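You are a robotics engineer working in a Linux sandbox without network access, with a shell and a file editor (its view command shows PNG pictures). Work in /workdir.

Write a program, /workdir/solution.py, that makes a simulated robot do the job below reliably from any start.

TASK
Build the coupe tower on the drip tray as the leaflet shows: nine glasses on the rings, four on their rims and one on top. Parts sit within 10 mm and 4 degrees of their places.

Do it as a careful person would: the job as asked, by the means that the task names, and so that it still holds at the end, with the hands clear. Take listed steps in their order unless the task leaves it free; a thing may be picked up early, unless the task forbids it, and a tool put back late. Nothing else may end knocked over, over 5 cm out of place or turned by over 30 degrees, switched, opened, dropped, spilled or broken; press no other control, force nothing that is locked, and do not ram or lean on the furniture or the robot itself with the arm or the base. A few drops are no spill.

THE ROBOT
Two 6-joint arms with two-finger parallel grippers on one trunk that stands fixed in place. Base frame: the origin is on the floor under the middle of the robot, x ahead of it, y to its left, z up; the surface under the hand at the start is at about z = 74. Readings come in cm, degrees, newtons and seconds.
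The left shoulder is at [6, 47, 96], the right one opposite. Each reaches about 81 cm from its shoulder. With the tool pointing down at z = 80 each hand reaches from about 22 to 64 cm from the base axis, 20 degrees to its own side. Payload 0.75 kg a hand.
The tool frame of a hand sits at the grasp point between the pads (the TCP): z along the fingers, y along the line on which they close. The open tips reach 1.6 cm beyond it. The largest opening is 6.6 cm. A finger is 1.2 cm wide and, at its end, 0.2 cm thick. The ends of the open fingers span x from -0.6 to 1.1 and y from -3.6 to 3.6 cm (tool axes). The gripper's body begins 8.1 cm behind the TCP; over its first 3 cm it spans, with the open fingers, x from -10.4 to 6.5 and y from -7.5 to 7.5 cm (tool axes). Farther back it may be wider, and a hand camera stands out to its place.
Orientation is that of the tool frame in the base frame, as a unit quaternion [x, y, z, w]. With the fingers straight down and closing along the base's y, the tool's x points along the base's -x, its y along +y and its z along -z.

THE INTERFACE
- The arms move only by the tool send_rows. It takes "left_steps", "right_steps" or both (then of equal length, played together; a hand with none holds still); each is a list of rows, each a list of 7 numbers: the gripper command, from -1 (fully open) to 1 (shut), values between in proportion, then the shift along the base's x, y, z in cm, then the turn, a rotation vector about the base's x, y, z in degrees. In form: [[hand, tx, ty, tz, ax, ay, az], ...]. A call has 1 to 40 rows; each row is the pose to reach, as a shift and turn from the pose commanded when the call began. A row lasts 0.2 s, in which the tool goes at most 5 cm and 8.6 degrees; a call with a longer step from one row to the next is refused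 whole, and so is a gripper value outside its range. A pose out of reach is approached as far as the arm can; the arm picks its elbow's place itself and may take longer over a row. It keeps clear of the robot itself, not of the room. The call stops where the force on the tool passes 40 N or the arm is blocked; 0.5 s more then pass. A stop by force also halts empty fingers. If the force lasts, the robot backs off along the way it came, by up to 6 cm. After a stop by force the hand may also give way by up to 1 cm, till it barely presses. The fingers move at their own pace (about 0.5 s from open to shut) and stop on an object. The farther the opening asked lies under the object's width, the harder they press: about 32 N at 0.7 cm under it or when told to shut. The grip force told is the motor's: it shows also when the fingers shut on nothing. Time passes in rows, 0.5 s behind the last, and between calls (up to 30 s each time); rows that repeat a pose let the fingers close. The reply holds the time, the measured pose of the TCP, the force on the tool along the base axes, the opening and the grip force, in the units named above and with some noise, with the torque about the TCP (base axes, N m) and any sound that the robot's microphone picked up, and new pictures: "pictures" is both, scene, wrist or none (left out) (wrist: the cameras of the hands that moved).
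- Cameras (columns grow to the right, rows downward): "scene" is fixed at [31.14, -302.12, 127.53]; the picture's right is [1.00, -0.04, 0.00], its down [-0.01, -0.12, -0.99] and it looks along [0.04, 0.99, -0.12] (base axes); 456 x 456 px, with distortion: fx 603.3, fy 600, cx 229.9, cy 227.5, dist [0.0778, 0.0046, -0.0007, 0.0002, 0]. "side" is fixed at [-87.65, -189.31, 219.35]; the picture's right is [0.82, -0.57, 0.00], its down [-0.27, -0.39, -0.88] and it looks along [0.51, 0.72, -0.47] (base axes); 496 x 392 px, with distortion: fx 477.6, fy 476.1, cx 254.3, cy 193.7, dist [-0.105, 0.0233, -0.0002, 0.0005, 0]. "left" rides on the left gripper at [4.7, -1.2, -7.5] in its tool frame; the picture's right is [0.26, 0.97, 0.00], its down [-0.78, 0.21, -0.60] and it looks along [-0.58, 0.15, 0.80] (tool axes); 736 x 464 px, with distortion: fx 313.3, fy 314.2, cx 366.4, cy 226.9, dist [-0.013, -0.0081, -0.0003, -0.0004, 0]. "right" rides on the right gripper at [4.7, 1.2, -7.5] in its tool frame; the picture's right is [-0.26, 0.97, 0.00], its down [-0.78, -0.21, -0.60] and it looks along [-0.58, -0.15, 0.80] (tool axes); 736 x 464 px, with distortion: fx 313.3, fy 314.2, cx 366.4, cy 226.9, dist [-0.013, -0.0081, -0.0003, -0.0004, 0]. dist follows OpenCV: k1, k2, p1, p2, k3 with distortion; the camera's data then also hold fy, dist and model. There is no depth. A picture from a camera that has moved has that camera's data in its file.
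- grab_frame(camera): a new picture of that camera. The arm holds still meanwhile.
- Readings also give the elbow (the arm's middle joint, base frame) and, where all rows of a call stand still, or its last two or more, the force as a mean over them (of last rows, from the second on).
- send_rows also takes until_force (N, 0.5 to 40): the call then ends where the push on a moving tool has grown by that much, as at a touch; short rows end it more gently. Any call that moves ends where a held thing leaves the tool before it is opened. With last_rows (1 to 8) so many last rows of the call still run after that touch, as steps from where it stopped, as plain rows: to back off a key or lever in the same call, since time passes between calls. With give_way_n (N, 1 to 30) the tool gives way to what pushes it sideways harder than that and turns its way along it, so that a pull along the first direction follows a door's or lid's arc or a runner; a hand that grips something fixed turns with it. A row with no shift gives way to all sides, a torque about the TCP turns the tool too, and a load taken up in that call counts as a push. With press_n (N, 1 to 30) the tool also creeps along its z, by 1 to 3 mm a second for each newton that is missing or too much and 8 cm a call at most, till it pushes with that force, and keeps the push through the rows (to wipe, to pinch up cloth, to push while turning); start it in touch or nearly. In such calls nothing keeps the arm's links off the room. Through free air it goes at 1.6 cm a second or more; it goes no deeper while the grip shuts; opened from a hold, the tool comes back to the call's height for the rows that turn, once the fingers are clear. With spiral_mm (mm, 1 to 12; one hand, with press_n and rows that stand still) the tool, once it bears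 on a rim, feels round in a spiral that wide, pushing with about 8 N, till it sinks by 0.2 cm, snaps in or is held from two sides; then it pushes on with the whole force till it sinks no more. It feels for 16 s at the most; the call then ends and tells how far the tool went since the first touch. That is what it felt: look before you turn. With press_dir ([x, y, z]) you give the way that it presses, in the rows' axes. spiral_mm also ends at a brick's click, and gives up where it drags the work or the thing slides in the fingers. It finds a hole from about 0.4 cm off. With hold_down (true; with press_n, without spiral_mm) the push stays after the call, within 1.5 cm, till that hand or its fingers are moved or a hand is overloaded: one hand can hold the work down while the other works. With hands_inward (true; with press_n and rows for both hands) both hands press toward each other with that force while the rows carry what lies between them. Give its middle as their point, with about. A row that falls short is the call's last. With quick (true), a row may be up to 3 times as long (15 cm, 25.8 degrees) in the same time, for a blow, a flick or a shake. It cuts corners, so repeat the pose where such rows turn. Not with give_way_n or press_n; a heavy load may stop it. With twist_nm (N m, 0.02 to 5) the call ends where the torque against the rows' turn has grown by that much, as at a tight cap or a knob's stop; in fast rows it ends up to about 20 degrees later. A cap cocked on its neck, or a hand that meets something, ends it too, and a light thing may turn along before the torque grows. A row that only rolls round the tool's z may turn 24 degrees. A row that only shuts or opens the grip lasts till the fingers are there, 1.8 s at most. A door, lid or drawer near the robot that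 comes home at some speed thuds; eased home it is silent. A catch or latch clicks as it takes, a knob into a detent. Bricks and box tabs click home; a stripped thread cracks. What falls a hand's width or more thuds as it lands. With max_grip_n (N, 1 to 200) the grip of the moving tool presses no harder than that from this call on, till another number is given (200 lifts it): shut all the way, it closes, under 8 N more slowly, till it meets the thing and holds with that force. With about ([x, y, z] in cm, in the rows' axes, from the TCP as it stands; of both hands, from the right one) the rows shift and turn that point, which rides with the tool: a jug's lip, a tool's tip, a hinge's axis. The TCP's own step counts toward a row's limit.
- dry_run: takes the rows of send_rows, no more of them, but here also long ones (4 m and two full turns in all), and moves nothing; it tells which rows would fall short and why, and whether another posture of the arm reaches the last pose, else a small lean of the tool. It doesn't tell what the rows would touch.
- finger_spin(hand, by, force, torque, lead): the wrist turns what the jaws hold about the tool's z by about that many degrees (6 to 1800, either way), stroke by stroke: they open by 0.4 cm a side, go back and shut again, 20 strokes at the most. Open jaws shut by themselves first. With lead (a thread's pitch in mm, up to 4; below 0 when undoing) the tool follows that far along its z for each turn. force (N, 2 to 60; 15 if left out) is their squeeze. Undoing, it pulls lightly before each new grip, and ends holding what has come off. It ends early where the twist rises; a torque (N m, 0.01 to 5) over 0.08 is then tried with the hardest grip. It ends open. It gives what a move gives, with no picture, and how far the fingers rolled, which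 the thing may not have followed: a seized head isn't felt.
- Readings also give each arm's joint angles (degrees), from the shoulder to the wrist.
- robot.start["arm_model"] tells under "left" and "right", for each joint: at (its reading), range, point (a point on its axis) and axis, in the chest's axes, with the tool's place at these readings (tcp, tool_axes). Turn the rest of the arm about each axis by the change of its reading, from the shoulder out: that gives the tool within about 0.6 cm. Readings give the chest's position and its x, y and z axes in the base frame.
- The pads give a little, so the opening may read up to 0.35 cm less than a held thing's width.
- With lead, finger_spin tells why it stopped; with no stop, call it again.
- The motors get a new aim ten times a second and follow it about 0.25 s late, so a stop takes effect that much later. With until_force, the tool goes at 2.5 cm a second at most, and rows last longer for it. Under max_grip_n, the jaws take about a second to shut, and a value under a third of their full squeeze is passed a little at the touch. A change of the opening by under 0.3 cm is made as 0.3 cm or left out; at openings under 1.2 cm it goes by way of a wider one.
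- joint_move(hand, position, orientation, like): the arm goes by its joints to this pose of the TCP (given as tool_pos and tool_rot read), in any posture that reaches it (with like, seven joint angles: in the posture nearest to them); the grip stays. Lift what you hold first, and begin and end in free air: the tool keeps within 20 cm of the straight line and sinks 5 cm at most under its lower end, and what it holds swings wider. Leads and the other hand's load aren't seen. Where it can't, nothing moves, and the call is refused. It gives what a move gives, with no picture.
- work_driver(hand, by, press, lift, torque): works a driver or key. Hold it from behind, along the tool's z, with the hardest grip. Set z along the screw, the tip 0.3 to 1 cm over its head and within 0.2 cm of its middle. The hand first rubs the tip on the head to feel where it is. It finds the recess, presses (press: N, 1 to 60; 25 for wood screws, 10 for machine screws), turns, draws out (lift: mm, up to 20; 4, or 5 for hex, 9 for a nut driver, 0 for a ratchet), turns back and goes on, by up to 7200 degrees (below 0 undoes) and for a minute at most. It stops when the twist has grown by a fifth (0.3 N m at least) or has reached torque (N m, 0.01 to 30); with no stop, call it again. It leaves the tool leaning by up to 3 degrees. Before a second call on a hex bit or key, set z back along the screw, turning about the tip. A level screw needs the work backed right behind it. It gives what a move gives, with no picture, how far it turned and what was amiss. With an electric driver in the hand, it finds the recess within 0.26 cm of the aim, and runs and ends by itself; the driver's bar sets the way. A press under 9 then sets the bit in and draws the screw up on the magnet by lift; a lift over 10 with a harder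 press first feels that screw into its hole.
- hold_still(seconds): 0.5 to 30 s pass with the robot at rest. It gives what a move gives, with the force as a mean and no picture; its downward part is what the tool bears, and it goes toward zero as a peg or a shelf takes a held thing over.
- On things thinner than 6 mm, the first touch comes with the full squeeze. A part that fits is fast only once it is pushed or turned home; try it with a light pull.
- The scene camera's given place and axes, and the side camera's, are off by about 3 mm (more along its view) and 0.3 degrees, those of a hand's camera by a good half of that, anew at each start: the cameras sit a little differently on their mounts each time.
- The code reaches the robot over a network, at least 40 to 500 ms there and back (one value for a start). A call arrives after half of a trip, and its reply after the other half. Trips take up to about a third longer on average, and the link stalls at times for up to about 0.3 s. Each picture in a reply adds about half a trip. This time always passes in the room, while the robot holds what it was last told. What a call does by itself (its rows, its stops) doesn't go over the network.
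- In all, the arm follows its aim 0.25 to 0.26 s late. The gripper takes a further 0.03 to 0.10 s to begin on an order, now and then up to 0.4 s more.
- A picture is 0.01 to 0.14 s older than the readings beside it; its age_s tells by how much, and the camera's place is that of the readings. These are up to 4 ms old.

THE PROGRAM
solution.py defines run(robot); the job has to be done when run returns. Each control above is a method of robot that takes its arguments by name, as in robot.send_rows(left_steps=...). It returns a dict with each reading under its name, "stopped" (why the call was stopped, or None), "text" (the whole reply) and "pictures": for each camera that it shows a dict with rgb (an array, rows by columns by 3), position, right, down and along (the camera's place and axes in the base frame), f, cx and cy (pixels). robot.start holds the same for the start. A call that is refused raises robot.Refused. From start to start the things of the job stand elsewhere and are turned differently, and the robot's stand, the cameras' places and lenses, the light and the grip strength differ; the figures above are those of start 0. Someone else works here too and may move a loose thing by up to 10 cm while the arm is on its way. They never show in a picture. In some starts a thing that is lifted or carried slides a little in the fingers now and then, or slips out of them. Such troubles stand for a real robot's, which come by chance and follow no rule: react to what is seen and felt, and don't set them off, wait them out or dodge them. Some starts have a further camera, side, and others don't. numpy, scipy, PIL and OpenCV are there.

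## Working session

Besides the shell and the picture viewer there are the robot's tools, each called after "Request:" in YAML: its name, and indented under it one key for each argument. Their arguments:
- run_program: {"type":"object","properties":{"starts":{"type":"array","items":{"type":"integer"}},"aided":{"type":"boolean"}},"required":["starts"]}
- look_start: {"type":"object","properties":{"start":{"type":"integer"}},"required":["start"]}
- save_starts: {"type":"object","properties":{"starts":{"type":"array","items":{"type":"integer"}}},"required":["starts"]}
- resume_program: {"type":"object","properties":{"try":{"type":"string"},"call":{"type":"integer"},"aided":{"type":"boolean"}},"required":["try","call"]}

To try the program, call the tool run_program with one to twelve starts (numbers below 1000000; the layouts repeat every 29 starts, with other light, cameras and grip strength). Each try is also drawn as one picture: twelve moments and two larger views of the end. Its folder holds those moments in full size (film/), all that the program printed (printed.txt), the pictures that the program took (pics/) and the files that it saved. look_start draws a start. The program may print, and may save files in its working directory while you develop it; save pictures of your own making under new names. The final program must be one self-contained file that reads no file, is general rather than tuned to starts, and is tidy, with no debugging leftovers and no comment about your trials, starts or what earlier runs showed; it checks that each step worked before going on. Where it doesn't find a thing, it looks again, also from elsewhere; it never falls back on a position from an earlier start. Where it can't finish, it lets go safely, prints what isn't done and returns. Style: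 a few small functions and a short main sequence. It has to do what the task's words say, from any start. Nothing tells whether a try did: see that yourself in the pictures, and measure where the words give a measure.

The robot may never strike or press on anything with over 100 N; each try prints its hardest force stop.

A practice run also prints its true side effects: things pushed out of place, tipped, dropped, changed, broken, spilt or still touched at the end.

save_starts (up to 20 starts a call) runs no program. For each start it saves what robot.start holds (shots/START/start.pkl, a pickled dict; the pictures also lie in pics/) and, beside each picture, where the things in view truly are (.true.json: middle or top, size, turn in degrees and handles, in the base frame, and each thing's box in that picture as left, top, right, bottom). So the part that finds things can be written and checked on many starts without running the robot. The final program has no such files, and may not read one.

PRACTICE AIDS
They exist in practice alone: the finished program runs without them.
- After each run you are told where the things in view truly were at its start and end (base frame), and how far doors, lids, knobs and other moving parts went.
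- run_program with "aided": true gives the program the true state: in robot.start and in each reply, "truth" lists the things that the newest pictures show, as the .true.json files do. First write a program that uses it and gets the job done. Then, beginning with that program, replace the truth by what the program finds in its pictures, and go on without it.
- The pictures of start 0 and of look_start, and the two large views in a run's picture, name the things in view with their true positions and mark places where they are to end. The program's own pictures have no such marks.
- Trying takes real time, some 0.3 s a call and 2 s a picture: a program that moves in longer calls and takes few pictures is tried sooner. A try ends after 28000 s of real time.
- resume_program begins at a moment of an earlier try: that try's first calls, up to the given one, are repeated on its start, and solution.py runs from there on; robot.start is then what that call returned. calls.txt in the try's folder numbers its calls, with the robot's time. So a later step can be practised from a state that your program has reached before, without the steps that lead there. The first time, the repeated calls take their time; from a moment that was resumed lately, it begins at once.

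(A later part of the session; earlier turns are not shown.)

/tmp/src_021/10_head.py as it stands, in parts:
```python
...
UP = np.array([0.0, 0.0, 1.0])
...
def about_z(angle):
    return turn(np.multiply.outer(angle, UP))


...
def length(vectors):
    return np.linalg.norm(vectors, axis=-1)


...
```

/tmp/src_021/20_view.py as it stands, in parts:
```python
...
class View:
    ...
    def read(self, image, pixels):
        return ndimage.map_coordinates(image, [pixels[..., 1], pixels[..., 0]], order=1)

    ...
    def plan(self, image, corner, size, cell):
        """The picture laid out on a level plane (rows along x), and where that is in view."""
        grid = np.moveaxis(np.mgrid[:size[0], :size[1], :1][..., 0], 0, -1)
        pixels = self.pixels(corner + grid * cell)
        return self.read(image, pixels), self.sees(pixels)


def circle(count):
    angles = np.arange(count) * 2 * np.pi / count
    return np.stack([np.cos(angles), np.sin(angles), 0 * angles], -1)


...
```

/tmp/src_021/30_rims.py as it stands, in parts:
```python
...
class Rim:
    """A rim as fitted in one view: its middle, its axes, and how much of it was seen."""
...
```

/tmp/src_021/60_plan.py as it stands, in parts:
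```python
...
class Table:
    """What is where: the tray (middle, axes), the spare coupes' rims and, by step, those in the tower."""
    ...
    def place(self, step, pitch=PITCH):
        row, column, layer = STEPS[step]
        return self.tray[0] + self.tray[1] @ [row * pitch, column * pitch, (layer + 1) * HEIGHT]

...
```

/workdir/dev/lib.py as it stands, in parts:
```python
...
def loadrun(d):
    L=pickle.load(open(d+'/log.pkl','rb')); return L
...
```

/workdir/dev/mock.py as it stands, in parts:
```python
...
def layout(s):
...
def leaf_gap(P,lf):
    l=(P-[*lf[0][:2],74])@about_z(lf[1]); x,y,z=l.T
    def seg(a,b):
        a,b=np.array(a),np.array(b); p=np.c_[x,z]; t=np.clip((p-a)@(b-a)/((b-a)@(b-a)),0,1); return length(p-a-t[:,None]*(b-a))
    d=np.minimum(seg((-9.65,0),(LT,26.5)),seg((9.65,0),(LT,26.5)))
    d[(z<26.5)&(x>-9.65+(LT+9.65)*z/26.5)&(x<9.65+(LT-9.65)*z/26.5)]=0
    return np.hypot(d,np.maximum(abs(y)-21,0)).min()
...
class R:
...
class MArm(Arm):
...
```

Request:
run_program:
  starts: [64,80,69,58,60,68,72,77]
  aided: true

```text
start 64: the program ran to its end; ended at 961 s after 834 calls; force stops 0; side effects: none; picture: runs/021_start64/film.png
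truly, at the start (base frame, cm): coupe middle [34.9, 28.0, 78.4], turned 99.0 degrees; coupe middle [56.8, 45.7, 78.4], turned 159.0 degrees; coupe middle [57.2, 25.0, 78.4], turned 90.0 degrees; coupe middle [45.6, 25.6, 78.4], turned 85.0 degrees; coupe middle [57.6, 35.1, 78.4], turned 90.0 degrees; coupe middle [77.0, 38.8, 78.4], turned -5.0 degrees; coupe middle [38.8, 45.6, 78.4], turned -87.0 degrees; coupe middle [37.0, -10.9, 78.4], turned 90.0 degrees; coupe middle [51.7, -11.7, 78.4], turned 89.0 degrees; coupe middle [54.6, -31.5, 78.4], turned -99.0 degrees; coupe middle [39.7, -20.0, 78.4], turned 180.0 degrees; coupe middle [51.3, -21.7, 78.4], turned 90.0 degrees; coupe middle [72.2, -26.9, 78.4], turned -152.0 degrees; coupe middle [34.7, -38.0, 78.4], turned 73.0 degrees; drip tray middle [48.5, 7.0, 74.8], turned -90.0 degrees; tower leaflet middle [75.2, 8.1, 87.3], turned -94.0 degrees
truly, at the end (base frame, cm): coupe middle [48.6, 14.6, 78.9], turned 76.0 degrees; coupe middle [44.7, 10.9, 87.8], turned 138.0 degrees; coupe middle [56.6, 7.1, 78.9], turned 26.0 degrees; coupe middle [56.5, 14.8, 78.9], turned 37.0 degrees; coupe middle [40.8, 14.9, 78.9], turned 77.0 degrees; coupe middle [86.0, 36.9, 78.4], turned -3.0 degrees; coupe middle [52.4, 10.8, 87.8], turned -176.0 degrees; coupe middle [48.6, 6.9, 78.9], turned 137.0 degrees; coupe middle [48.7, -1.1, 78.9], turned 119.0 degrees; coupe middle [52.7, 3.1, 87.8], turned 26.0 degrees; coupe middle [41.0, 6.9, 78.9], turned -96.0 degrees; coupe middle [40.7, -1.0, 78.9], turned 139.0 degrees; coupe middle [56.3, -0.8, 78.9], turned -164.0 degrees; coupe middle [44.6, 2.9, 87.8], turned -170.0 degrees; absinthe glass middle [36.7, -47.5, 79.0], turned 90.0 degrees; absinthe glass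 middle [46.2, -47.5, 79.0], turned 90.0 degrees
survey 12 views 14 spare
fetches left [76.4 40.  83.1] [ -0.   0. -48.] lean -51 cost 18 call 507
Trying again: a coupe is not where it was.
survey 72 views 0 spare
survey 72 views 0 spare
Not done: no coupe can be brought to the next place. 13 of 14 coupes are in the tower.
SCORE 14 worst 10.43 tilt 0 tray [48.5, 7.0, 74.8]

start 80: the program ran to its end; ended at 774 s after 607 calls; force stops 0; side effects: none; picture: runs/021_start80/film.png
truly, at the start (base frame, cm): coupe middle [38.4, 20.0, 78.4], turned 87.0 degrees; coupe middle [53.1, 20.4, 78.4], turned 79.0 degrees; coupe middle [68.6, 38.8, 78.4], turned 149.0 degrees; coupe middle [42.9, 31.3, 78.4], turned 90.0 degrees; coupe middle [54.9, 30.8, 78.4], turned 76.0 degrees; coupe middle [71.5, 18.4, 78.4], turned 4.0 degrees; coupe middle [42.5, 42.8, 78.4], turned -123.0 degrees; coupe middle [38.4, -16.7, 78.4], turned 84.0 degrees; coupe middle [51.1, -16.8, 78.4], turned 79.0 degrees; coupe middle [53.1, -43.4, 78.4], turned -163.0 degrees; coupe middle [44.4, -28.0, 78.4], turned 66.0 degrees; coupe middle [68.2, -38.8, 78.4], turned -82.0 degrees; coupe middle [41.3, -41.9, 78.4], turned 83.0 degrees; coupe middle [55.7, -29.0, 78.4], turned 89.0 degrees; drip tray middle [53.5, 2.0, 74.8], turned -90.0 degrees; absinthe glass middle [41.7, -52.5, 79.0], turned 90.0 degrees
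truly, at the end (base frame, cm): coupe middle [53.5, 9.7, 78.9], turned 47.0 degrees; coupe middle [45.7, 9.7, 78.9], turned 51.0 degrees; coupe middle [61.4, 9.9, 78.9], turned 130.0 degrees; coupe middle [49.6, 5.8, 87.8], turned 18.0 degrees; coupe middle [57.3, 6.0, 87.8], turned 1.0 degrees; coupe middle [61.4, 1.8, 78.9], turned -10.0 degrees; coupe middle [53.5, 1.9, 96.7], turned 161.0 degrees; coupe middle [53.4, 2.0, 78.9], turned 129.0 degrees; coupe middle [53.4, -5.9, 78.9], turned 133.0 degrees; coupe middle [49.5, -1.8, 87.8], turned -42.0 degrees; coupe middle [45.7, 1.9, 78.9], turned 149.0 degrees; coupe middle [61.3, -5.9, 78.9], turned -51.0 degrees; coupe middle [57.5, -1.8, 87.8], turned -104.0 degrees; coupe middle [45.6, -6.0, 78.9], turned 136.0 degrees; absinthe glass middle [41.7, -52.5, 79.0], turned 90.0 degrees; absinthe glass middle [51.2, -52.5, 79.0], turned 90.0 degrees
survey 12 views 14 spare
Trying again: a coupe is not where it was.
survey 12 views 10 spare
unseen in hand, call 274
unseen in hand, call 276
slid 301 [-0.13  0.27  0.27]
nudge 5 [ 0.31 -0.31  0.09]
unseen in hand, call 373
The tower stands.
SCORE 14 worst 0.36 tilt 0 tray [53.5, 2.0, 74.8]

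start 69: the program ran to its end; ended at 784 s after 578 calls; force stops 0; side effects: none; picture: runs/021_start69/film.png
truly, at the start (base frame, cm): coupe middle [31.4, 20.6, 78.4], turned 78.0 degrees; coupe middle [41.0, 21.5, 78.4], turned 90.0 degrees; coupe middle [71.8, 25.4, 78.4], turned 149.0 degrees; coupe middle [34.6, 31.5, 78.4], turned 88.0 degrees; coupe middle [53.9, 28.1, 78.4], turned 65.0 degrees; coupe middle [66.8, 37.6, 78.4], turned 151.0 degrees; coupe middle [45.9, 39.4, 78.4], turned -14.0 degrees; coupe middle [30.6, -16.5, 78.4], turned 89.0 degrees; coupe middle [40.5, -16.8, 78.4], turned -5.0 degrees; coupe middle [53.3, -16.0, 78.4], turned 87.0 degrees; coupe middle [29.9, -28.3, 78.4], turned 83.0 degrees; coupe middle [46.2, -27.0, 78.4], turned 94.0 degrees; coupe middle [58.5, -36.1, 78.4], turned -130.0 degrees; coupe middle [32.5, -42.6, 78.4], turned -168.0 degrees; drip tray middle [43.5, 2.0, 74.8], turned -90.0 degrees; tower leaflet middle [73.1, -4.0, 87.3], turned -79.0 degrees
truly, at the end (base frame, cm): coupe middle [51.4, 2.0, 78.9], turned 23.0 degrees; coupe middle [51.4, 9.9, 78.9], turned 58.0 degrees; coupe middle [35.5, 9.8, 78.9], turned 111.0 degrees; coupe middle [39.5, 6.1, 87.8], turned 57.0 degrees; coupe middle [47.4, 6.2, 87.8], turned 24.0 degrees; coupe middle [43.5, 9.7, 78.9], turned -146.0 degrees; coupe middle [43.5, 1.9, 96.7], turned -138.0 degrees; coupe middle [51.3, -6.0, 78.9], turned 128.0 degrees; coupe middle [43.4, 2.0, 78.9], turned 62.0 degrees; coupe middle [43.4, -6.0, 78.9], turned 90.0 degrees; coupe middle [35.4, -5.7, 78.9], turned 104.0 degrees; coupe middle [35.6, 2.1, 78.9], turned 156.0 degrees; coupe middle [47.5, -1.6, 87.8], turned -119.0 degrees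; coupe middle [39.6, -1.9, 87.8], turned -83.0 degrees; absinthe glass middle [31.7, -52.5, 79.0], turned 90.0 degrees; absinthe glass middle [41.2, -52.5, 79.0], turned 90.0 degrees
survey 12 views 14 spare
Trying again: a coupe is not where it was.
survey 12 views 12 spare
slid 411 [0.41 0.06 0.02]
The tower stands.
SCORE 14 worst 0.4 tilt 0 tray [43.5, 2.0, 74.8]

start 58: the program ran to its end; ended at 720 s after 584 calls; force stops 0; side effects: none; picture: runs/021_start58/film.png
truly, at the start (base frame, cm): coupe middle [35.5, 26.5, 78.4], turned 90.0 degrees; coupe middle [45.0, 25.4, 78.4], turned 84.0 degrees; coupe middle [55.6, 26.3, 78.4], turned 80.0 degrees; coupe middle [40.9, 36.3, 78.4], turned 82.0 degrees; coupe middle [45.1, 47.1, 78.4], turned 94.0 degrees; coupe middle [74.5, 38.7, 78.4], turned 0.0 degrees; coupe middle [63.7, 41.9, 78.4], turned 64.0 degrees; coupe middle [35.8, -11.9, 78.4], turned 97.0 degrees; coupe middle [69.2, -19.8, 78.4], turned -7.0 degrees; coupe middle [57.2, -11.7, 78.4], turned 81.0 degrees; coupe middle [34.6, -23.8, 78.4], turned 72.0 degrees; coupe middle [58.8, -21.8, 78.4], turned 101.0 degrees; coupe middle [62.8, -34.2, 78.4], turned 46.0 degrees; coupe middle [48.6, -23.6, 78.4], turned 93.0 degrees; drip tray middle [48.5, 7.0, 74.8], turned -90.0 degrees; tower leaflet middle [74.9, 10.6, 87.3], turned -94.0 degrees
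truly, at the end (base frame, cm): coupe middle [48.4, 14.8, 78.9], turned 74.0 degrees; coupe middle [56.3, 6.9, 78.9], turned 12.0 degrees; coupe middle [56.4, 15.1, 78.9], turned 42.0 degrees; coupe middle [44.4, 10.7, 87.8], turned 47.0 degrees; coupe middle [48.3, 6.8, 96.7], turned -31.0 degrees; coupe middle [52.4, 10.9, 87.8], turned -6.0 degrees; coupe middle [40.7, 14.6, 78.9], turned 117.0 degrees; coupe middle [40.6, -1.0, 78.9], turned 139.0 degrees; coupe middle [48.5, 7.0, 78.9], turned 15.0 degrees; coupe middle [56.5, -0.8, 78.9], turned 124.0 degrees; coupe middle [44.8, 2.9, 87.8], turned 179.0 degrees; coupe middle [48.6, -1.2, 78.9], turned 144.0 degrees; coupe middle [40.5, 6.9, 78.9], turned 70.0 degrees; coupe middle [52.5, 2.9, 87.8], turned -147.0 degrees; absinthe glass middle [36.7, -47.5, 79.0], turned 90.0 degrees; absinthe glass middle [46.2, -47.5, 79.0], turned 90.0 degrees
survey 12 views 14 spare
Trying again: a coupe is not where it was.
survey 12 views 9 spare
The tower stands.
SCORE 14 worst 0.51 tilt 0 tray [48.5, 7.0, 74.8]

start 60: the program ran to its end; ended at 656 s after 536 calls; force stops 0; side effects: none; picture: runs/021_start60/film.png
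truly, at the start (base frame, cm): coupe middle [24.4, 15.6, 78.4], turned 97.0 degrees; coupe middle [36.5, 16.3, 78.4], turned 85.0 degrees; coupe middle [46.4, 15.5, 78.4], turned 90.0 degrees; coupe middle [31.5, 26.3, 78.4], turned 79.0 degrees; coupe middle [41.3, 25.7, 78.4], turned 90.0 degrees; coupe middle [52.8, 34.7, 78.4], turned 92.0 degrees; coupe middle [39.3, 36.5, 78.4], turned 10.0 degrees; coupe middle [27.4, -23.8, 78.4], turned 85.0 degrees; coupe middle [40.3, -46.6, 78.4], turned -111.0 degrees; coupe middle [43.6, -21.3, 78.4], turned 93.0 degrees; coupe middle [28.2, -33.3, 78.4], turned -179.0 degrees; coupe middle [37.8, -34.0, 78.4], turned 94.0 degrees; coupe middle [69.0, -28.8, 78.4], turned -19.0 degrees; coupe middle [26.1, -48.1, 78.4], turned 17.0 degrees; drip tray middle [38.5, -3.0, 74.8], turned -90.0 degrees; tower leaflet middle [67.2, 3.5, 87.3], turned -76.0 degrees
truly, at the end (base frame, cm): coupe middle [38.3, -3.1, 78.9], turned 11.0 degrees; coupe middle [38.5, 4.7, 78.9], turned 73.0 degrees; coupe middle [46.4, 4.8, 78.9], turned 58.0 degrees; coupe middle [30.7, 4.9, 78.9], turned 66.0 degrees; coupe middle [30.5, -3.2, 78.9], turned 49.0 degrees; coupe middle [42.6, 1.0, 87.8], turned 91.0 degrees; coupe middle [34.5, 0.8, 87.8], turned -48.0 degrees; coupe middle [38.5, -10.9, 78.9], turned 111.0 degrees; coupe middle [34.5, -7.1, 87.8], turned -42.0 degrees; coupe middle [46.4, -11.0, 78.9], turned 119.0 degrees; coupe middle [30.5, -11.0, 78.9], turned -144.0 degrees; coupe middle [42.5, -7.1, 87.8], turned 147.0 degrees; coupe middle [46.4, -3.3, 78.9], turned -65.0 degrees; coupe middle [38.4, -3.1, 96.7], turned 139.0 degrees; absinthe glass middle [36.2, -57.5, 79.0], turned 90.0 degrees; absinthe glass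 middle [26.7, -57.5, 79.0], turned 90.0 degrees
survey 12 views 14 spare
slid 104 [0.24 0.06 0.24]
slid 399 [ 0.38 -0.08  0.04]
The tower stands.
SCORE 14 worst 0.42 tilt 0 tray [38.5, -3.0, 74.8]

start 68: the program ran to its end; ended at 691 s after 584 calls; force stops 0; side effects: none; picture: runs/021_start68/film.png
truly, at the start (base frame, cm): coupe middle [25.3, 15.6, 78.4], turned 84.0 degrees; coupe middle [35.7, 16.3, 78.4], turned 87.0 degrees; coupe middle [46.4, 16.1, 78.4], turned 93.0 degrees; coupe middle [26.0, 25.7, 78.4], turned 83.0 degrees; coupe middle [42.5, 25.9, 78.4], turned 91.0 degrees; coupe middle [56.8, 33.3, 78.4], turned 33.0 degrees; coupe middle [44.7, 37.8, 78.4], turned 71.0 degrees; coupe middle [24.8, -22.1, 78.4], turned 72.0 degrees; coupe middle [35.6, -48.0, 78.4], turned -13.0 degrees; coupe middle [46.2, -24.4, 78.4], turned 95.0 degrees; coupe middle [36.4, -36.7, 78.4], turned -89.0 degrees; coupe middle [51.0, -45.1, 78.4], turned -36.0 degrees; coupe middle [58.0, -27.0, 78.4], turned 147.0 degrees; coupe middle [26.0, -33.9, 78.4], turned -94.0 degrees; drip tray middle [38.5, -3.0, 74.8], turned -90.0 degrees; tower leaflet middle [67.2, 1.7, 87.3], turned -94.0 degrees
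truly, at the end (base frame, cm): coupe middle [46.3, 4.9, 78.9], turned 27.0 degrees; coupe middle [38.5, 4.7, 78.9], turned 71.0 degrees; coupe middle [38.5, -3.0, 78.9], turned 37.0 degrees; coupe middle [30.7, -3.1, 78.9], turned -5.0 degrees; coupe middle [30.5, 4.8, 78.9], turned 57.0 degrees; coupe middle [42.4, 0.8, 87.8], turned 72.0 degrees; coupe middle [34.7, 1.1, 87.8], turned 3.0 degrees; coupe middle [46.2, -2.9, 78.9], turned 140.0 degrees; coupe middle [38.6, -3.0, 96.7], turned 96.0 degrees; coupe middle [46.5, -10.7, 78.9], turned 126.0 degrees; coupe middle [42.6, -7.0, 87.8], turned -39.0 degrees; coupe middle [34.6, -6.8, 87.8], turned -37.0 degrees; coupe middle [38.4, -10.5, 78.9], turned 116.0 degrees; coupe middle [30.6, -10.7, 78.9], turned -50.0 degrees; absinthe glass middle [36.2, -57.5, 79.0], turned 90.0 degrees; glass globe middle [47.5, -62.5, 80.1], turned 90.0 degrees
survey 12 views 14 spare
Trying again: a coupe is not where it was.
survey 12 views 8 spare
slid 540 [ 0.35 -0.11  0.1 ]
The tower stands.
SCORE 14 worst 0.32 tilt 0 tray [38.5, -3.0, 74.8]

start 72: the program ran to its end; ended at 886 s after 585 calls; force stops 0; side effects: none; picture: runs/021_start72/film.png
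truly, at the start (base frame, cm): coupe middle [23.1, 20.6, 78.4], turned 85.0 degrees; coupe middle [39.3, 20.3, 78.4], turned 90.0 degrees; coupe middle [58.3, 31.1, 78.4], turned 164.0 degrees; coupe middle [30.4, 32.5, 78.4], turned 73.0 degrees; coupe middle [42.6, 29.5, 78.4], turned 89.0 degrees; coupe middle [48.9, 19.8, 78.4], turned 180.0 degrees; coupe middle [42.7, 40.4, 78.4], turned -57.0 degrees; coupe middle [23.6, -17.3, 78.4], turned 94.0 degrees; coupe middle [35.4, -16.7, 78.4], turned 84.0 degrees; coupe middle [51.6, -35.6, 78.4], turned -13.0 degrees; coupe middle [31.5, -26.9, 78.4], turned 89.0 degrees; coupe middle [41.3, -26.7, 78.4], turned 90.0 degrees; coupe middle [50.0, -16.4, 78.4], turned 1.0 degrees; coupe middle [38.5, -39.9, 78.4], turned 126.0 degrees; drip tray middle [38.5, 2.0, 74.8], turned -90.0 degrees; tower leaflet middle [66.9, 2.0, 87.3], turned -90.0 degrees
truly, at the end (base frame, cm): coupe middle [38.5, 9.7, 78.9], turned 24.0 degrees; coupe middle [46.5, 9.8, 78.9], turned 71.0 degrees; coupe middle [34.5, 5.9, 87.8], turned -157.0 degrees; coupe middle [42.6, 6.1, 87.8], turned 23.0 degrees; coupe middle [30.7, 9.8, 78.9], turned 51.0 degrees; coupe middle [46.6, 2.2, 78.9], turned 138.0 degrees; coupe middle [38.6, 2.1, 96.7], turned -167.0 degrees; coupe middle [38.4, -6.0, 78.9], turned 155.0 degrees; coupe middle [38.6, 2.0, 78.9], turned 122.0 degrees; coupe middle [34.7, -2.0, 87.8], turned -23.0 degrees; coupe middle [30.6, -5.8, 78.9], turned 106.0 degrees; coupe middle [30.7, 1.9, 78.9], turned 126.0 degrees; coupe middle [46.4, -6.2, 78.9], turned 18.0 degrees; coupe middle [42.4, -2.0, 87.8], turned -152.0 degrees; absinthe glass middle [36.2, -52.5, 79.0], turned 90.0 degrees; absinthe glass middle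 [26.7, -52.5, 79.0], turned 90.0 degrees
survey 12 views 14 spare
Trying again: a coupe is not where it was.
survey 12 views 4 spare
The tower stands.
SCORE 14 worst 0.54 tilt 0 tray [38.5, 2.0, 74.8]

start 77: the program ran to its end; ended at 742 s after 527 calls; force stops 0; side effects: none; picture: runs/021_start77/film.png
truly, at the start (base frame, cm): coupe middle [36.4, 26.1, 78.4], turned 85.0 degrees; coupe middle [47.3, 26.0, 78.4], turned 87.0 degrees; coupe middle [56.5, 26.5, 78.4], turned 90.0 degrees; coupe middle [41.3, 36.7, 78.4], turned 91.0 degrees; coupe middle [51.2, 36.0, 78.4], turned 91.0 degrees; coupe middle [66.1, 36.8, 78.4], turned 96.0 degrees; coupe middle [46.5, 46.5, 78.4], turned 93.0 degrees; coupe middle [58.8, -36.5, 78.4], turned 179.0 degrees; coupe middle [41.0, -12.7, 78.4], turned 92.0 degrees; coupe middle [56.0, -11.8, 78.4], turned 79.0 degrees; coupe middle [36.9, -23.1, 78.4], turned 105.0 degrees; coupe middle [49.9, -23.2, 78.4], turned 68.0 degrees; coupe middle [63.4, -26.5, 78.4], turned 97.0 degrees; coupe middle [41.1, -37.0, 78.4], turned -136.0 degrees; drip tray middle [48.5, 7.0, 74.8], turned -90.0 degrees
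truly, at the end (base frame, cm): coupe middle [48.6, 14.9, 78.9], turned 57.0 degrees; coupe middle [56.5, 15.1, 78.9], turned 47.0 degrees; coupe middle [40.7, 15.1, 78.9], turned 66.0 degrees; coupe middle [44.7, 10.9, 87.8], turned 49.0 degrees; coupe middle [52.5, 11.0, 87.8], turned 12.0 degrees; coupe middle [56.6, 7.0, 78.9], turned 135.0 degrees; coupe middle [48.4, 6.9, 96.7], turned -38.0 degrees; coupe middle [52.3, 3.1, 87.8], turned -113.0 degrees; coupe middle [48.4, -0.9, 78.9], turned 142.0 degrees; coupe middle [56.2, -0.9, 78.9], turned 128.0 degrees; coupe middle [40.6, 7.0, 78.9], turned -170.0 degrees; coupe middle [40.5, -0.6, 78.9], turned 112.0 degrees; coupe middle [48.2, 6.9, 78.9], turned 147.0 degrees; coupe middle [44.5, 3.0, 87.8], turned -16.0 degrees; absinthe glass middle [36.7, -47.5, 79.0], turned 90.0 degrees; absinthe glass middle [46.2, -47.5, 79.0], turned 90.0 degrees
survey 12 views 14 spare
The tower stands.
SCORE 14 worst 0.5 tilt 0 tray [48.5, 7.0, 74.8]
```

View /workdir/runs/021_start64/film.png

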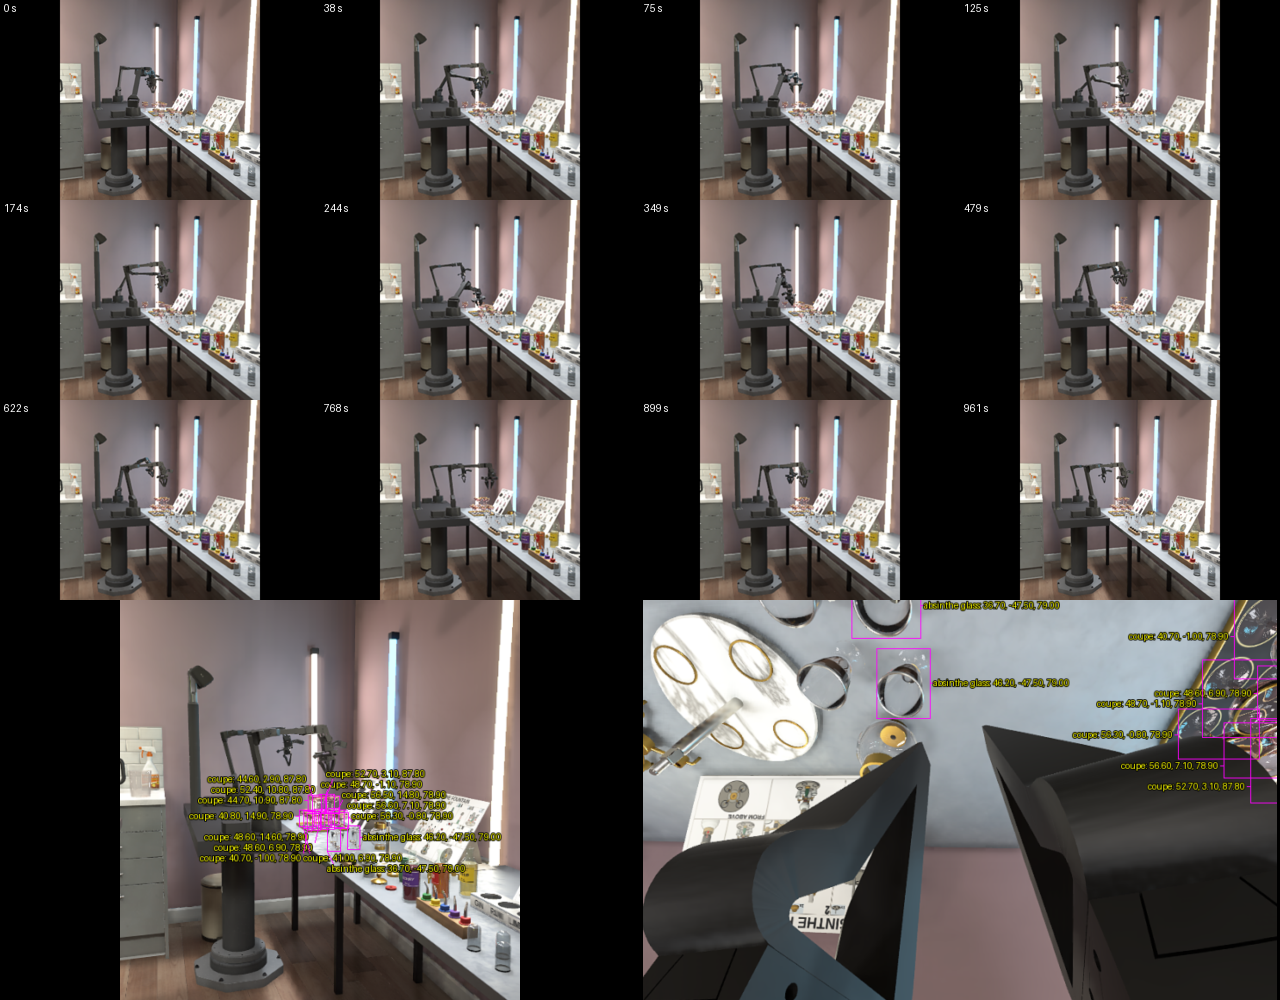

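```bash
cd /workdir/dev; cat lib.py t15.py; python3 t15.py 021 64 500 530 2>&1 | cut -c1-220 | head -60
```

```text
import sys,glob,pickle; sys.path.insert(0,'/workdir/dev')
src=''.join(open(f).read() for f in sorted(glob.glob('/workdir/src/*.py')))
exec(compile(src,'src','exec'))
from cam import show
np.set_printoptions(precision=2,suppress=True,linewidth=220)
def runs(n,start='*'):
    return sorted(glob.glob(f'/workdir/runs/{n:03d}_start{start}'))
def loadrun(d):
    L=pickle.load(open(d+'/log.pkl','rb')); return L
def rgb_of(l): return cv2.imdecode(l['pic']['rgb'],-1)
def view_of(l):
    pic=dict(l['pic']); pic['rgb']=rgb_of(l)
    v=View(pic,l['q'],l['camera'],l['tool'],l['width']); v.rgb=pic['rgb']; return v
def to_world(L):
    tr=[l for l in L if l['kind']=='tray'][0]['tray']
    t=[t for l in L if l['kind']=='look' and l['truth'] for t in l['truth'] if t['name']=='drip tray']
    if t: c=np.array(t[0]['centre'][:2]+[MAT_Z])
    else: c=np.array([min((38.5,43.5,48.5,53.5),key=lambda x:abs(x-tr[0][0])),min((-3,2,7),key=lambda y:abs(y-tr[0][1])),MAT_Z])
    return lambda p: tr[0]+tr[1]@(np.array(p)-c)
def draw_rim(im,v,middle,axes,col,k=1):
    P=v.pixels(middle+(circle(40)*BAND_RADIUS-UP*BAND_DROP)@axes.T)
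    for p in P:
        if abs(p).max()<3000: cv2.circle(im,tuple(((p*k+(k-1)/2)*16).astype(int)),16,col,-1,cv2.LINE_AA,4)
def draw_mask(im,v):
    cs,_=cv2.findContours((v.free<.5).astype(np.uint8),cv2.RETR_LIST,cv2.CHAIN_APPROX_NONE); cv2.drawContours(im,cs,-1,(0,255,255),1)
from lib import *
import sys
L=loadrun(runs(int(sys.argv[1]),sys.argv[2])[0]); W=to_world(L); a,b=int(sys.argv[3]),int(sys.argv[4])
p=None
for i,l in enumerate(L):
    if l['kind']=='plan': p=l
    n=l.get('n',None)
    if n is not None: cur=n
    if not a<=cur<=b: continue
    if l['kind']=='plan': print('plan',l['step'],l['arm'],l['rim'],'yaw',round(l['yaw']/DEG),'lean',round(np.arcsin(-l['grip'][1][0,2])/DEG))
    if l['kind']=='move': print(' move',n,round(l['clock'],1),l['by'][:2],l['tool'][0],'err',l['err'],l['width'],l['stopped'] or '')
    if l['kind']=='fingers': print(' fingers',n,round(l['clock'],1),l['width'],l['tool'][0])
    if l['kind']=='look' and l['by'][0] in('pick_up','measure_grip'):
        pos,ax=l['tool']; t=min([t for t in l['truth'] if t['name']=='coupe'],key=lambda t:length(W(t['centre'])-pos+UP*4))
        print('   look',i,l['by'][0],'truth',W(t['centre']),t['tilt'],'in tool',ax.T@(W(t['centre'])-pos))
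    if l['kind']=='held':
        off,g=l['grip']; print('      believed centre in tool',g.T@(-off-UP*4.45),'axis',g.T@UP,l['found'])
    if l['kind']=='inspect': print('inspect',l['step'],l['ok'])
 move 500 584.1 ['line', 'let_go'] [41.95  1.12 92.5 ] err [ 0.1   0.02 -0.42] 2.26 
 move 501 585.7 ['line', 'let_go'] [41.39  0.97 94.9 ] err [-0.14  0.17  0.03] 2.26 
 move 502 587.0 ['line', 'let_go'] [ 40.45  -0.13 100.44] err [-0.09 -0.02 -0.27] 2.26 
 move 503 590.4 ['look_at', 'inspect'] [ 37.64  -3.95 109.2 ] err [ 0.   -0.12  0.35] 2.26 
 move 505 591.8 ['look_at', 'inspect'] [ 40.97  -0.45 109.8 ] err [-0.02 -0.02 -0.33] 2.26 
 move 507 595.2 ['park', 'inspect'] [ 37.93 -38.53 109.61] err [ 0.   -0.    0.62] 2.26 
inspect 12 None
plan 13 left [76.4  40.03 83.1 ] yaw -48 lean -51
 fingers 508 596.4 2.33 [ 36.    39.24 109.79]
 move 509 600.4 ['pick_up', 'bring'] [42.67 45.27 92.9 ] err [-0.13  0.46 -0.47] 2.33 
 move 510 604.0 ['line', 'pick_up'] [68.49 41.97 88.47] err [-0.14 -0.29 -0.25] 2.33 
   look 618 pick_up truth [82.35 38.84 78.4 ] 0 in tool [ 1.52  6.51 15.99]
 fingers 512 605.3 2.33 [68.51 41.96 88.48]
 move 513 606.5 ['line', 'let_go'] [67.81 42.52 88.25] err [-0.11  0.05 -0.85] 2.33 
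 move 514 608.1 ['line', 'let_go'] [66.74 43.43 90.41] err [ 0.01 -0.07  0.07] 2.33 
 move 515 609.6 ['line', 'let_go'] [63.18 46.73 94.16] err [-0.01  0.14  0.09] 2.33 
 move 516 612.8 ['park', 'fill'] [ 36.17  39.39 109.88] err [-0.23  0.19  0.84] 2.33 
 move 517 615.2 ['look_at', 'inspect'] [ 41.03  13.52 116.65] err [ 0.47 -0.31 -0.9 ] 2.33 
 move 519 617.9 ['look_at', 'inspect'] [ 43.16  15.23 117.31] err [-0.25 -0.27 -0.02] 2.33 
 move 521 621.9 ['look_at', 'inspect'] [ 39.65  11.68 116.76] err [ 0.19  0.19 -0.29] 2.33 
 move 523 624.5 ['park', 'inspect'] [ 36.36  38.99 109.58] err [-0.05 -0.2   0.54] 2.33 
inspect 13 None
 move 524 625.8 ['look_at', 'survey'] [ 36.31  32.59 103.66] err [ 0.11  0.12 -0.02] 2.33 
 move 526 627.7 ['look_at', 'survey'] [ 52.11  31.88 103.44] err [-0.02 -0.04 -0.24] 2.33 
 move 528 629.2 ['look_at', 'survey'] [ 58.94  36.35 105.07] err [-0.01  0.02 -0.09] 2.33 
 move 530 630.7 ['look_at', 'survey'] [ 57.8   48.11 103.99] err [ 0.    0.05 -0.63] 2.33 
```

```bash
cd /workdir/dev; cat > t32.py <<'E'
# displacements made by the other worker, from the logs
from lib import *
import os
for d in sorted(glob.glob('/workdir/runs/0*_start*')):
    n=int(d.split('/')[-1][:3])
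    if n<9 or n==12 or not os.path.exists(d+'/log.pkl'): continue
    if 'not where it was' not in open(d+'/printed.txt').read(): continue
    L=loadrun(d); prev=None; plans=[l for l in L if l['kind']=='plan']; k=0; last=None
    for l in L:
        if l['kind']=='plan': last=l; k+=1
        if l['kind']=='survey':
            S=np.array([r['middle'] for r in l['spare']]).reshape(-1,3)
            if prev is not None and last is not None and len(S):
                new=[s for s in S if length(prev-s).min()>1.5]
                if new: print(d[-12:],'plan',k,last['arm'][0],last['rim'][:2],[((s-last['rim'])[:2].round(1).tolist(),round(float(length(s-last['rim'])),1)) for s in new])
            prev=S
    del L
E
python3 t32.py
```

```text
Traceback (most recent call last):
  File "/workdir/dev/t32.py", line 12, in <module>
    S=np.array([r['middle'] for r in l['spare']]).reshape(-1,3)
                ~^^^^^^^^^^
IndexError: only integers, slices (`:`), ellipsis (`...`), numpy.newaxis (`None`) and integer or boolean arrays are valid indices
```

```bash
cd /workdir/dev; cat > mock3.py <<'E'
# chance that a coupe moved by 5..10 cm has no plan
import sys; args=sys.argv[1:]; sys.argv=['x']
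exec(open('mock.py').read().split("if __name__")[0])
rng=np.random.default_rng(0); tot=bad=0
for s in range(29):
    tray,lf,G,st=layout(s); r=R(); r.start=st
    arms=[MArm(r,n) for n in('left','right')]
    t=Table(); t.tray=(tray,np.eye(3)); t.tower={i:Rim(t.place(i),np.eye(3),1,1) for i in range(13)}
    for g in G:
        d0=min(length((g-a.shoulder)[:2]) for a in arms); tot+=12
        if d0<60 and g[0]>30 and g[0]<tray[0]+8: continue
        for k in range(12):
            c=g+about_z(rng.uniform(0,7))[:,0]*rng.uniform(5,10)
            Q=np.vstack([c+circle(16)*3.7,c+circle(16)*3-UP*8.9])
            if np.abs(Q-tray)[:,:2].max(1).min()<12.5 or leaf_gap(Q,lf)<=0 or c[0]-3<tray[0]-21.5 or c[1]+3>tray[1]+46: continue
            t.spare=[Rim(c,np.eye(3),1,1)]
            try: m=plan(arms,t,13)
            except Trouble: bad+=1; print(s,g[:2],c[:2],'rel',(c-tray)[:2],'dist %.1f'%min(length((c-a.shoulder)[:2]) for a in arms))
print(bad,tot)
E
time python3 mock3.py
```

```text
0 [74.5 38.7] [82.4 33.4] rel [33.9 26.4] dist 77.6
0 [74.5 38.7] [82.  36.9] rel [33.5 29.9] dist 76.7
6 [77.  38.8] [83.5 39.3] rel [35.  32.3] dist 77.8
6 [77.  38.8] [81.9 42.6] rel [33.4 35.6] dist 76.1
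6 [77.  38.8] [84.3 33.2] rel [35.8 26.2] dist 79.5
6 [ 72.2 -26.8] [ 79.  -23.4] rel [ 30.5 -30.4] dist 76.7
6 4872
real	4m24.511s
user	4m2.827s
sys	0m21.458s
```

```bash
cd /workdir/dev; sed -i "s/S=np.array(\[r\['middle'\] for r in l\['spare'\]\])/S=np.array([r['middle'] if isinstance(r,dict) else r for r in l['spare']])/" t32.py; python3 t32.py
```

```text
s/011_start1 plan 11 l [51.66 28.69] [([-4.2, 6.9], 8.1)]
/011_start12 plan 2 l [27.74 19.94] [([-1.2, 5.1], 5.3)]
s/011_start4 plan 2 l [28.93 22.34] [([7.1, 0.2], 7.1)]
s/011_start5 plan 8 r [ 23.05 -16.9 ] [([9.3, 1.3], 9.4)]
s/011_start5 plan 11 l [48.05 22.01] [([-2.4, -3.2], 4.0)]
s/011_start7 plan 5 l [27.45 25.73] [([4.9, 4.7], 6.8)]
s/011_start8 plan 9 l [37.68 33.86] [([-4.6, -2.0], 5.0)]
/013_start20 plan 2 l [25.47 15.91] [([-2.8, 7.9], 8.4)]
/013_start24 plan 4 l [45.05 15.42] [([-6.8, 2.0], 7.1)]
/013_start26 plan 1 l [48.31 21.43] [([5.8, 2.5], 6.3)]
/015_start28 plan 12 l [59.84 39.86] [([-6.4, -6.7], 9.3)]
/016_start14 plan 1 l [50.14 19.86] [([2.3, 6.4], 6.8)]
/016_start14 plan 15 l [44.5  40.49] [([-7.7, -0.6], 9.5)]
/016_start14 plan 16 l [36.76 39.88] [([8.6, -13.7], 17.0)]
s/016_start3 plan 1 r [ 24.56 -21.89] [([-2.9, 0.8], 3.0)]
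s/016_start3 plan 15 r [ 28.14 -45.34] [([1.5, 9.8], 11.2)]
s/016_start3 plan 16 r [ 29.66 -35.51] [([18.8, -5.9], 20.4)]
s/016_start3 plan 17 r [ 48.45 -41.37] [([-5.3, 1.8], 5.6)]
s/016_start3 plan 18 r [ 43.19 -39.55] [([0.8, -0.4], 5.2)]
s/016_start3 plan 20 r [ 43.99 -39.9 ] [([-17.3, 8.6], 20.0)]
s/016_start3 plan 21 r [ 26.68 -31.31] [([5.7, -5.3], 7.8)]
s/016_start3 plan 22 r [ 32.37 -36.57] [([6.9, 0.5], 8.6)]
s/016_start3 plan 23 r [ 39.32 -36.04] [([9.0, 10.5], 14.7)]
/017_start14 plan 3 r [ 50.   -16.36] [([0.9, -10.0], 11.2)]
/017_start14 plan 14 l [44.69 40.58] [([-12.7, -67.3], 68.6)]
/017_start14 plan 15 r [ 31.97 -26.67] [([-0.6, -3.9], 6.4)]
/017_start14 plan 16 r [ 31.36 -30.54] [([3.3, -6.3], 8.7)]
/017_start14 plan 17 r [ 34.67 -36.87] [([-3.0, 6.9], 7.5)]
/017_start14 plan 19 r [ 31.07 -29.67] [([0.4, -0.8], 5.1)]
/017_start14 plan 20 r [ 31.51 -30.43] [([11.3, -0.9], 11.3)]
/017_start14 plan 21 r [ 42.79 -31.3 ] [([13.2, 12.7], 19.1), ([3.9, 1.3], 6.8)]
/017_start14 plan 22 r [ 46.67 -29.97] [([-9.0, 3.5], 10.8)]
/017_start14 plan 23 r [ 37.7 -26.5] [([12.9, -11.9], 18.2)]
/017_start14 plan 24 r [ 55.97 -18.57] [([-23.7, -4.2], 24.1)]
/017_start14 plan 25 r [ 32.27 -22.77] [([-11.7, -5.1], 12.8)]
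/017_start14 plan 26 r [ 20.27 -27.87] [([11.4, 5.1], 12.5)]
/017_start14 plan 27 r [ 31.37 -22.77] [([1.5, 0.4], 5.2)]
s/017_start3 plan 7 l [61.57 30.16] [([6.6, -3.6], 7.5)]
s/017_start3 plan 15 r [ 28.08 -45.31] [([12.6, 13.7], 18.7)]
s/017_start3 plan 22 r [ 40.82 -31.66] [([1.3, -0.4], 5.4)]
s/017_start3 plan 22 r [ 40.82 -31.66] [([-0.1, 0.1], 0.1)]
s/017_start3 plan 23 r [ 40.76 -31.6 ] [([1.3, -0.5], 5.4)]
s/017_start3 plan 23 r [ 40.76 -31.6 ] [([-0.0, -0.0], 0.1)]
s/017_start3 plan 24 r [ 40.72 -31.61] [([1.4, -0.5], 5.4)]
s/017_start3 plan 25 r [ 42.08 -32.36] [([-4.5, -0.2], 6.8)]
s/017_start7 plan 3 r [ 49.84 -15.16] [([-0.6, -6.1], 6.1)]
s/017_start7 plan 15 l [48.15 45.17] [([-7.5, -8.5], 12.5)]
s/017_start7 plan 16 l [40.66 36.66] [([-3.2, -4.1], 7.4)]
s/017_start7 plan 17 l [37.45 32.53] [([-5.3, 7.1], 8.8)]
s/017_start7 plan 18 l [32.14 39.6 ] [([-5.9, -3.2], 8.4)]
s/017_start7 plan 19 l [26.26 36.36] [([12.6, -3.9], 13.2)]
s/017_start7 plan 20 l [38.86 32.46] [([-0.9, 0.1], 5.2)]
s/017_start7 plan 21 l [37.94 32.52] [([6.5, 0.6], 6.6)]
s/017_start7 plan 22 l [44.48 33.08] [([-4.9, 5.5], 7.4)]
s/017_start7 plan 23 l [39.61 38.59] [([2.9, -0.1], 6.0)]
s/017_start7 plan 25 l [42.16 37.56] [([-4.7, -5.1], 8.7)]
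/018_start14 plan 14 l [44.42 40.62] [([4.4, -68.5], 68.8), ([13.7, -14.8], 20.8)]
/018_start14 plan 15 l [58.09 25.83] [([-20.7, 5.7], 22.1)]
/018_start14 plan 17 r [ 48.79 -27.87] [([-10.8, 1.8], 10.9)]
/018_start14 plan 18 r [ 37.99 -26.07] [([-0.0, -0.3], 5.1)]
/018_start14 plan 19 r [ 37.98 -26.41] [([9.1, -6.1], 11.0)]
/018_start14 plan 20 r [ 47.1  -32.48] [([2.5, 0.7], 2.6)]
/018_start14 plan 21 r [ 49.57 -31.78] [([7.8, -6.2], 10.0)]
/018_start14 plan 22 r [ 57.4  -37.95] [([-10.7, 0.2], 11.9)]
/018_start14 plan 23 r [ 46.69 -37.77] [([-9.0, 11.7], 14.8)]
/018_start14 plan 24 r [ 37.69 -26.07] [([-0.2, -0.7], 5.1)]
/018_start19 plan 17 l [47.14 46.84] [([-3.9, 0.0], 3.9)]
/018_start19 plan 18 l [43.25 46.87] [([16.4, -5.1], 17.2)]
/018_start19 plan 19 l [59.65 41.8 ] [([-7.9, -6.9], 11.8)]
/018_start19 plan 20 r [ 58.73 -35.48] [([-13.6, 11.0], 18.3)]
/018_start19 plan 21 r [ 45.11 -24.46] [([-7.1, 2.8], 9.1)]
/018_start19 plan 22 r [ 37.99 -21.65] [([22.7, 2.6], 23.4)]
/018_start19 plan 23 r [ 60.71 -19.06] [([-21.9, -2.4], 22.0)]
/018_start19 plan 24 r [ 38.81 -21.46] [([-1.2, -0.2], 5.3)]
/018_start19 plan 25 r [ 37.6  -21.67] [([25.6, -6.2], 26.4)]
/018_start19 plan 26 l [51.71 34.94] [([-14.1, 1.5], 14.2)]
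/018_start19 plan 27 l [37.61 36.44] [([0.4, -0.4], 5.1)]
/019_start19 plan 17 l [47.21 46.85] [([6.0, -9.2], 12.1)]
/019_start19 plan 18 l [53.21 37.64] [([-15.6, -1.5], 15.7)]
/019_start19 plan 19 l [37.61 36.14] [([-0.1, 0.0], 5.0)]
/019_start19 plan 20 l [37.49 36.16] [([1.3, 2.6], 2.9)]
/019_start19 plan 21 l [38.77 38.76] [([5.1, 8.2], 10.9)]
/019_start19 plan 22 l [43.91 46.94] [([-5.4, -10.5], 11.8)]
/019_start19 plan 23 l [38.51 36.44] [([-0.8, -0.5], 5.1)]
/019_start22 plan 4 r [ 44.84 -29.57] [([-2.2, 0.8], 2.4)]
/019_start22 plan 18 l [66.99 37.65] [([-11.7, -4.7], 13.6)]
/019_start22 plan 19 l [42.6  41.28] [([11.5, -6.6], 14.1), ([9.1, -18.9], 21.5)]
/019_start22 plan 21 l [51.71 22.1 ] [([-13.8, 7.2], 15.6)]
/019_start22 plan 22 l [37.91 29.3 ] [([0.0, 0.3], 4.9)]
/019_start22 plan 23 l [37.91 29.6 ] [([20.7, 6.6], 22.3)]
/019_start22 plan 24 l [58.61 36.2 ] [([-20.7, -6.9], 21.8)]
s/019_start6 plan 13 l [34.81 28.73] [([21.4, -0.3], 22.0)]
s/019_start6 plan 14 l [56.24 28.38] [([-22.5, 2.7], 22.7)]
s/019_start6 plan 15 l [33.74 31.08] [([-0.0, 0.1], 5.2)]
s/019_start6 plan 17 r [ 55.18 -30.36] [([1.5, 4.7], 5.0)]
s/019_start6 plan 19 l [57.4 36.2] [([1.8, -5.7], 6.0)]
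s/019_start6 plan 22 l [38.41 46.29] [([10.5, -2.5], 10.8)]
s/019_start6 plan 23 l [48.88 43.78] [([0.5, 1.1], 5.1)]
s/019_start6 plan 24 l [49.34 44.88] [([-13.5, -9.0], 16.2)]
s/019_start6 plan 25 l [35.84 35.88] [([1.7, 1.2], 5.4)]
s/019_start6 plan 26 l [37.5  37.09] [([7.9, 9.6], 13.4)]
s/019_start6 plan 27 l [45.44 46.68] [([-7.5, -9.6], 12.2)]
s/019_start6 plan 28 l [37.94 37.08] [([0.2, 0.2], 5.0)]
/021_start58 plan 6 r [ 36.83 -13.36] [([8.5, -4.5], 9.6)]
/021_start68 plan 7 l [27.34 27.45] [([-3.8, -7.9], 8.7)]
/021_start69 plan 3 r [ 53.94 -16.31] [([1.9, -6.6], 6.8)]
/021_start72 plan 11 r [ 50.85 -35.69] [([4.4, -6.5], 7.8)]
/021_start80 plan 5 l [38.47 18.79] [([6.4, 0.1], 6.4)]
```

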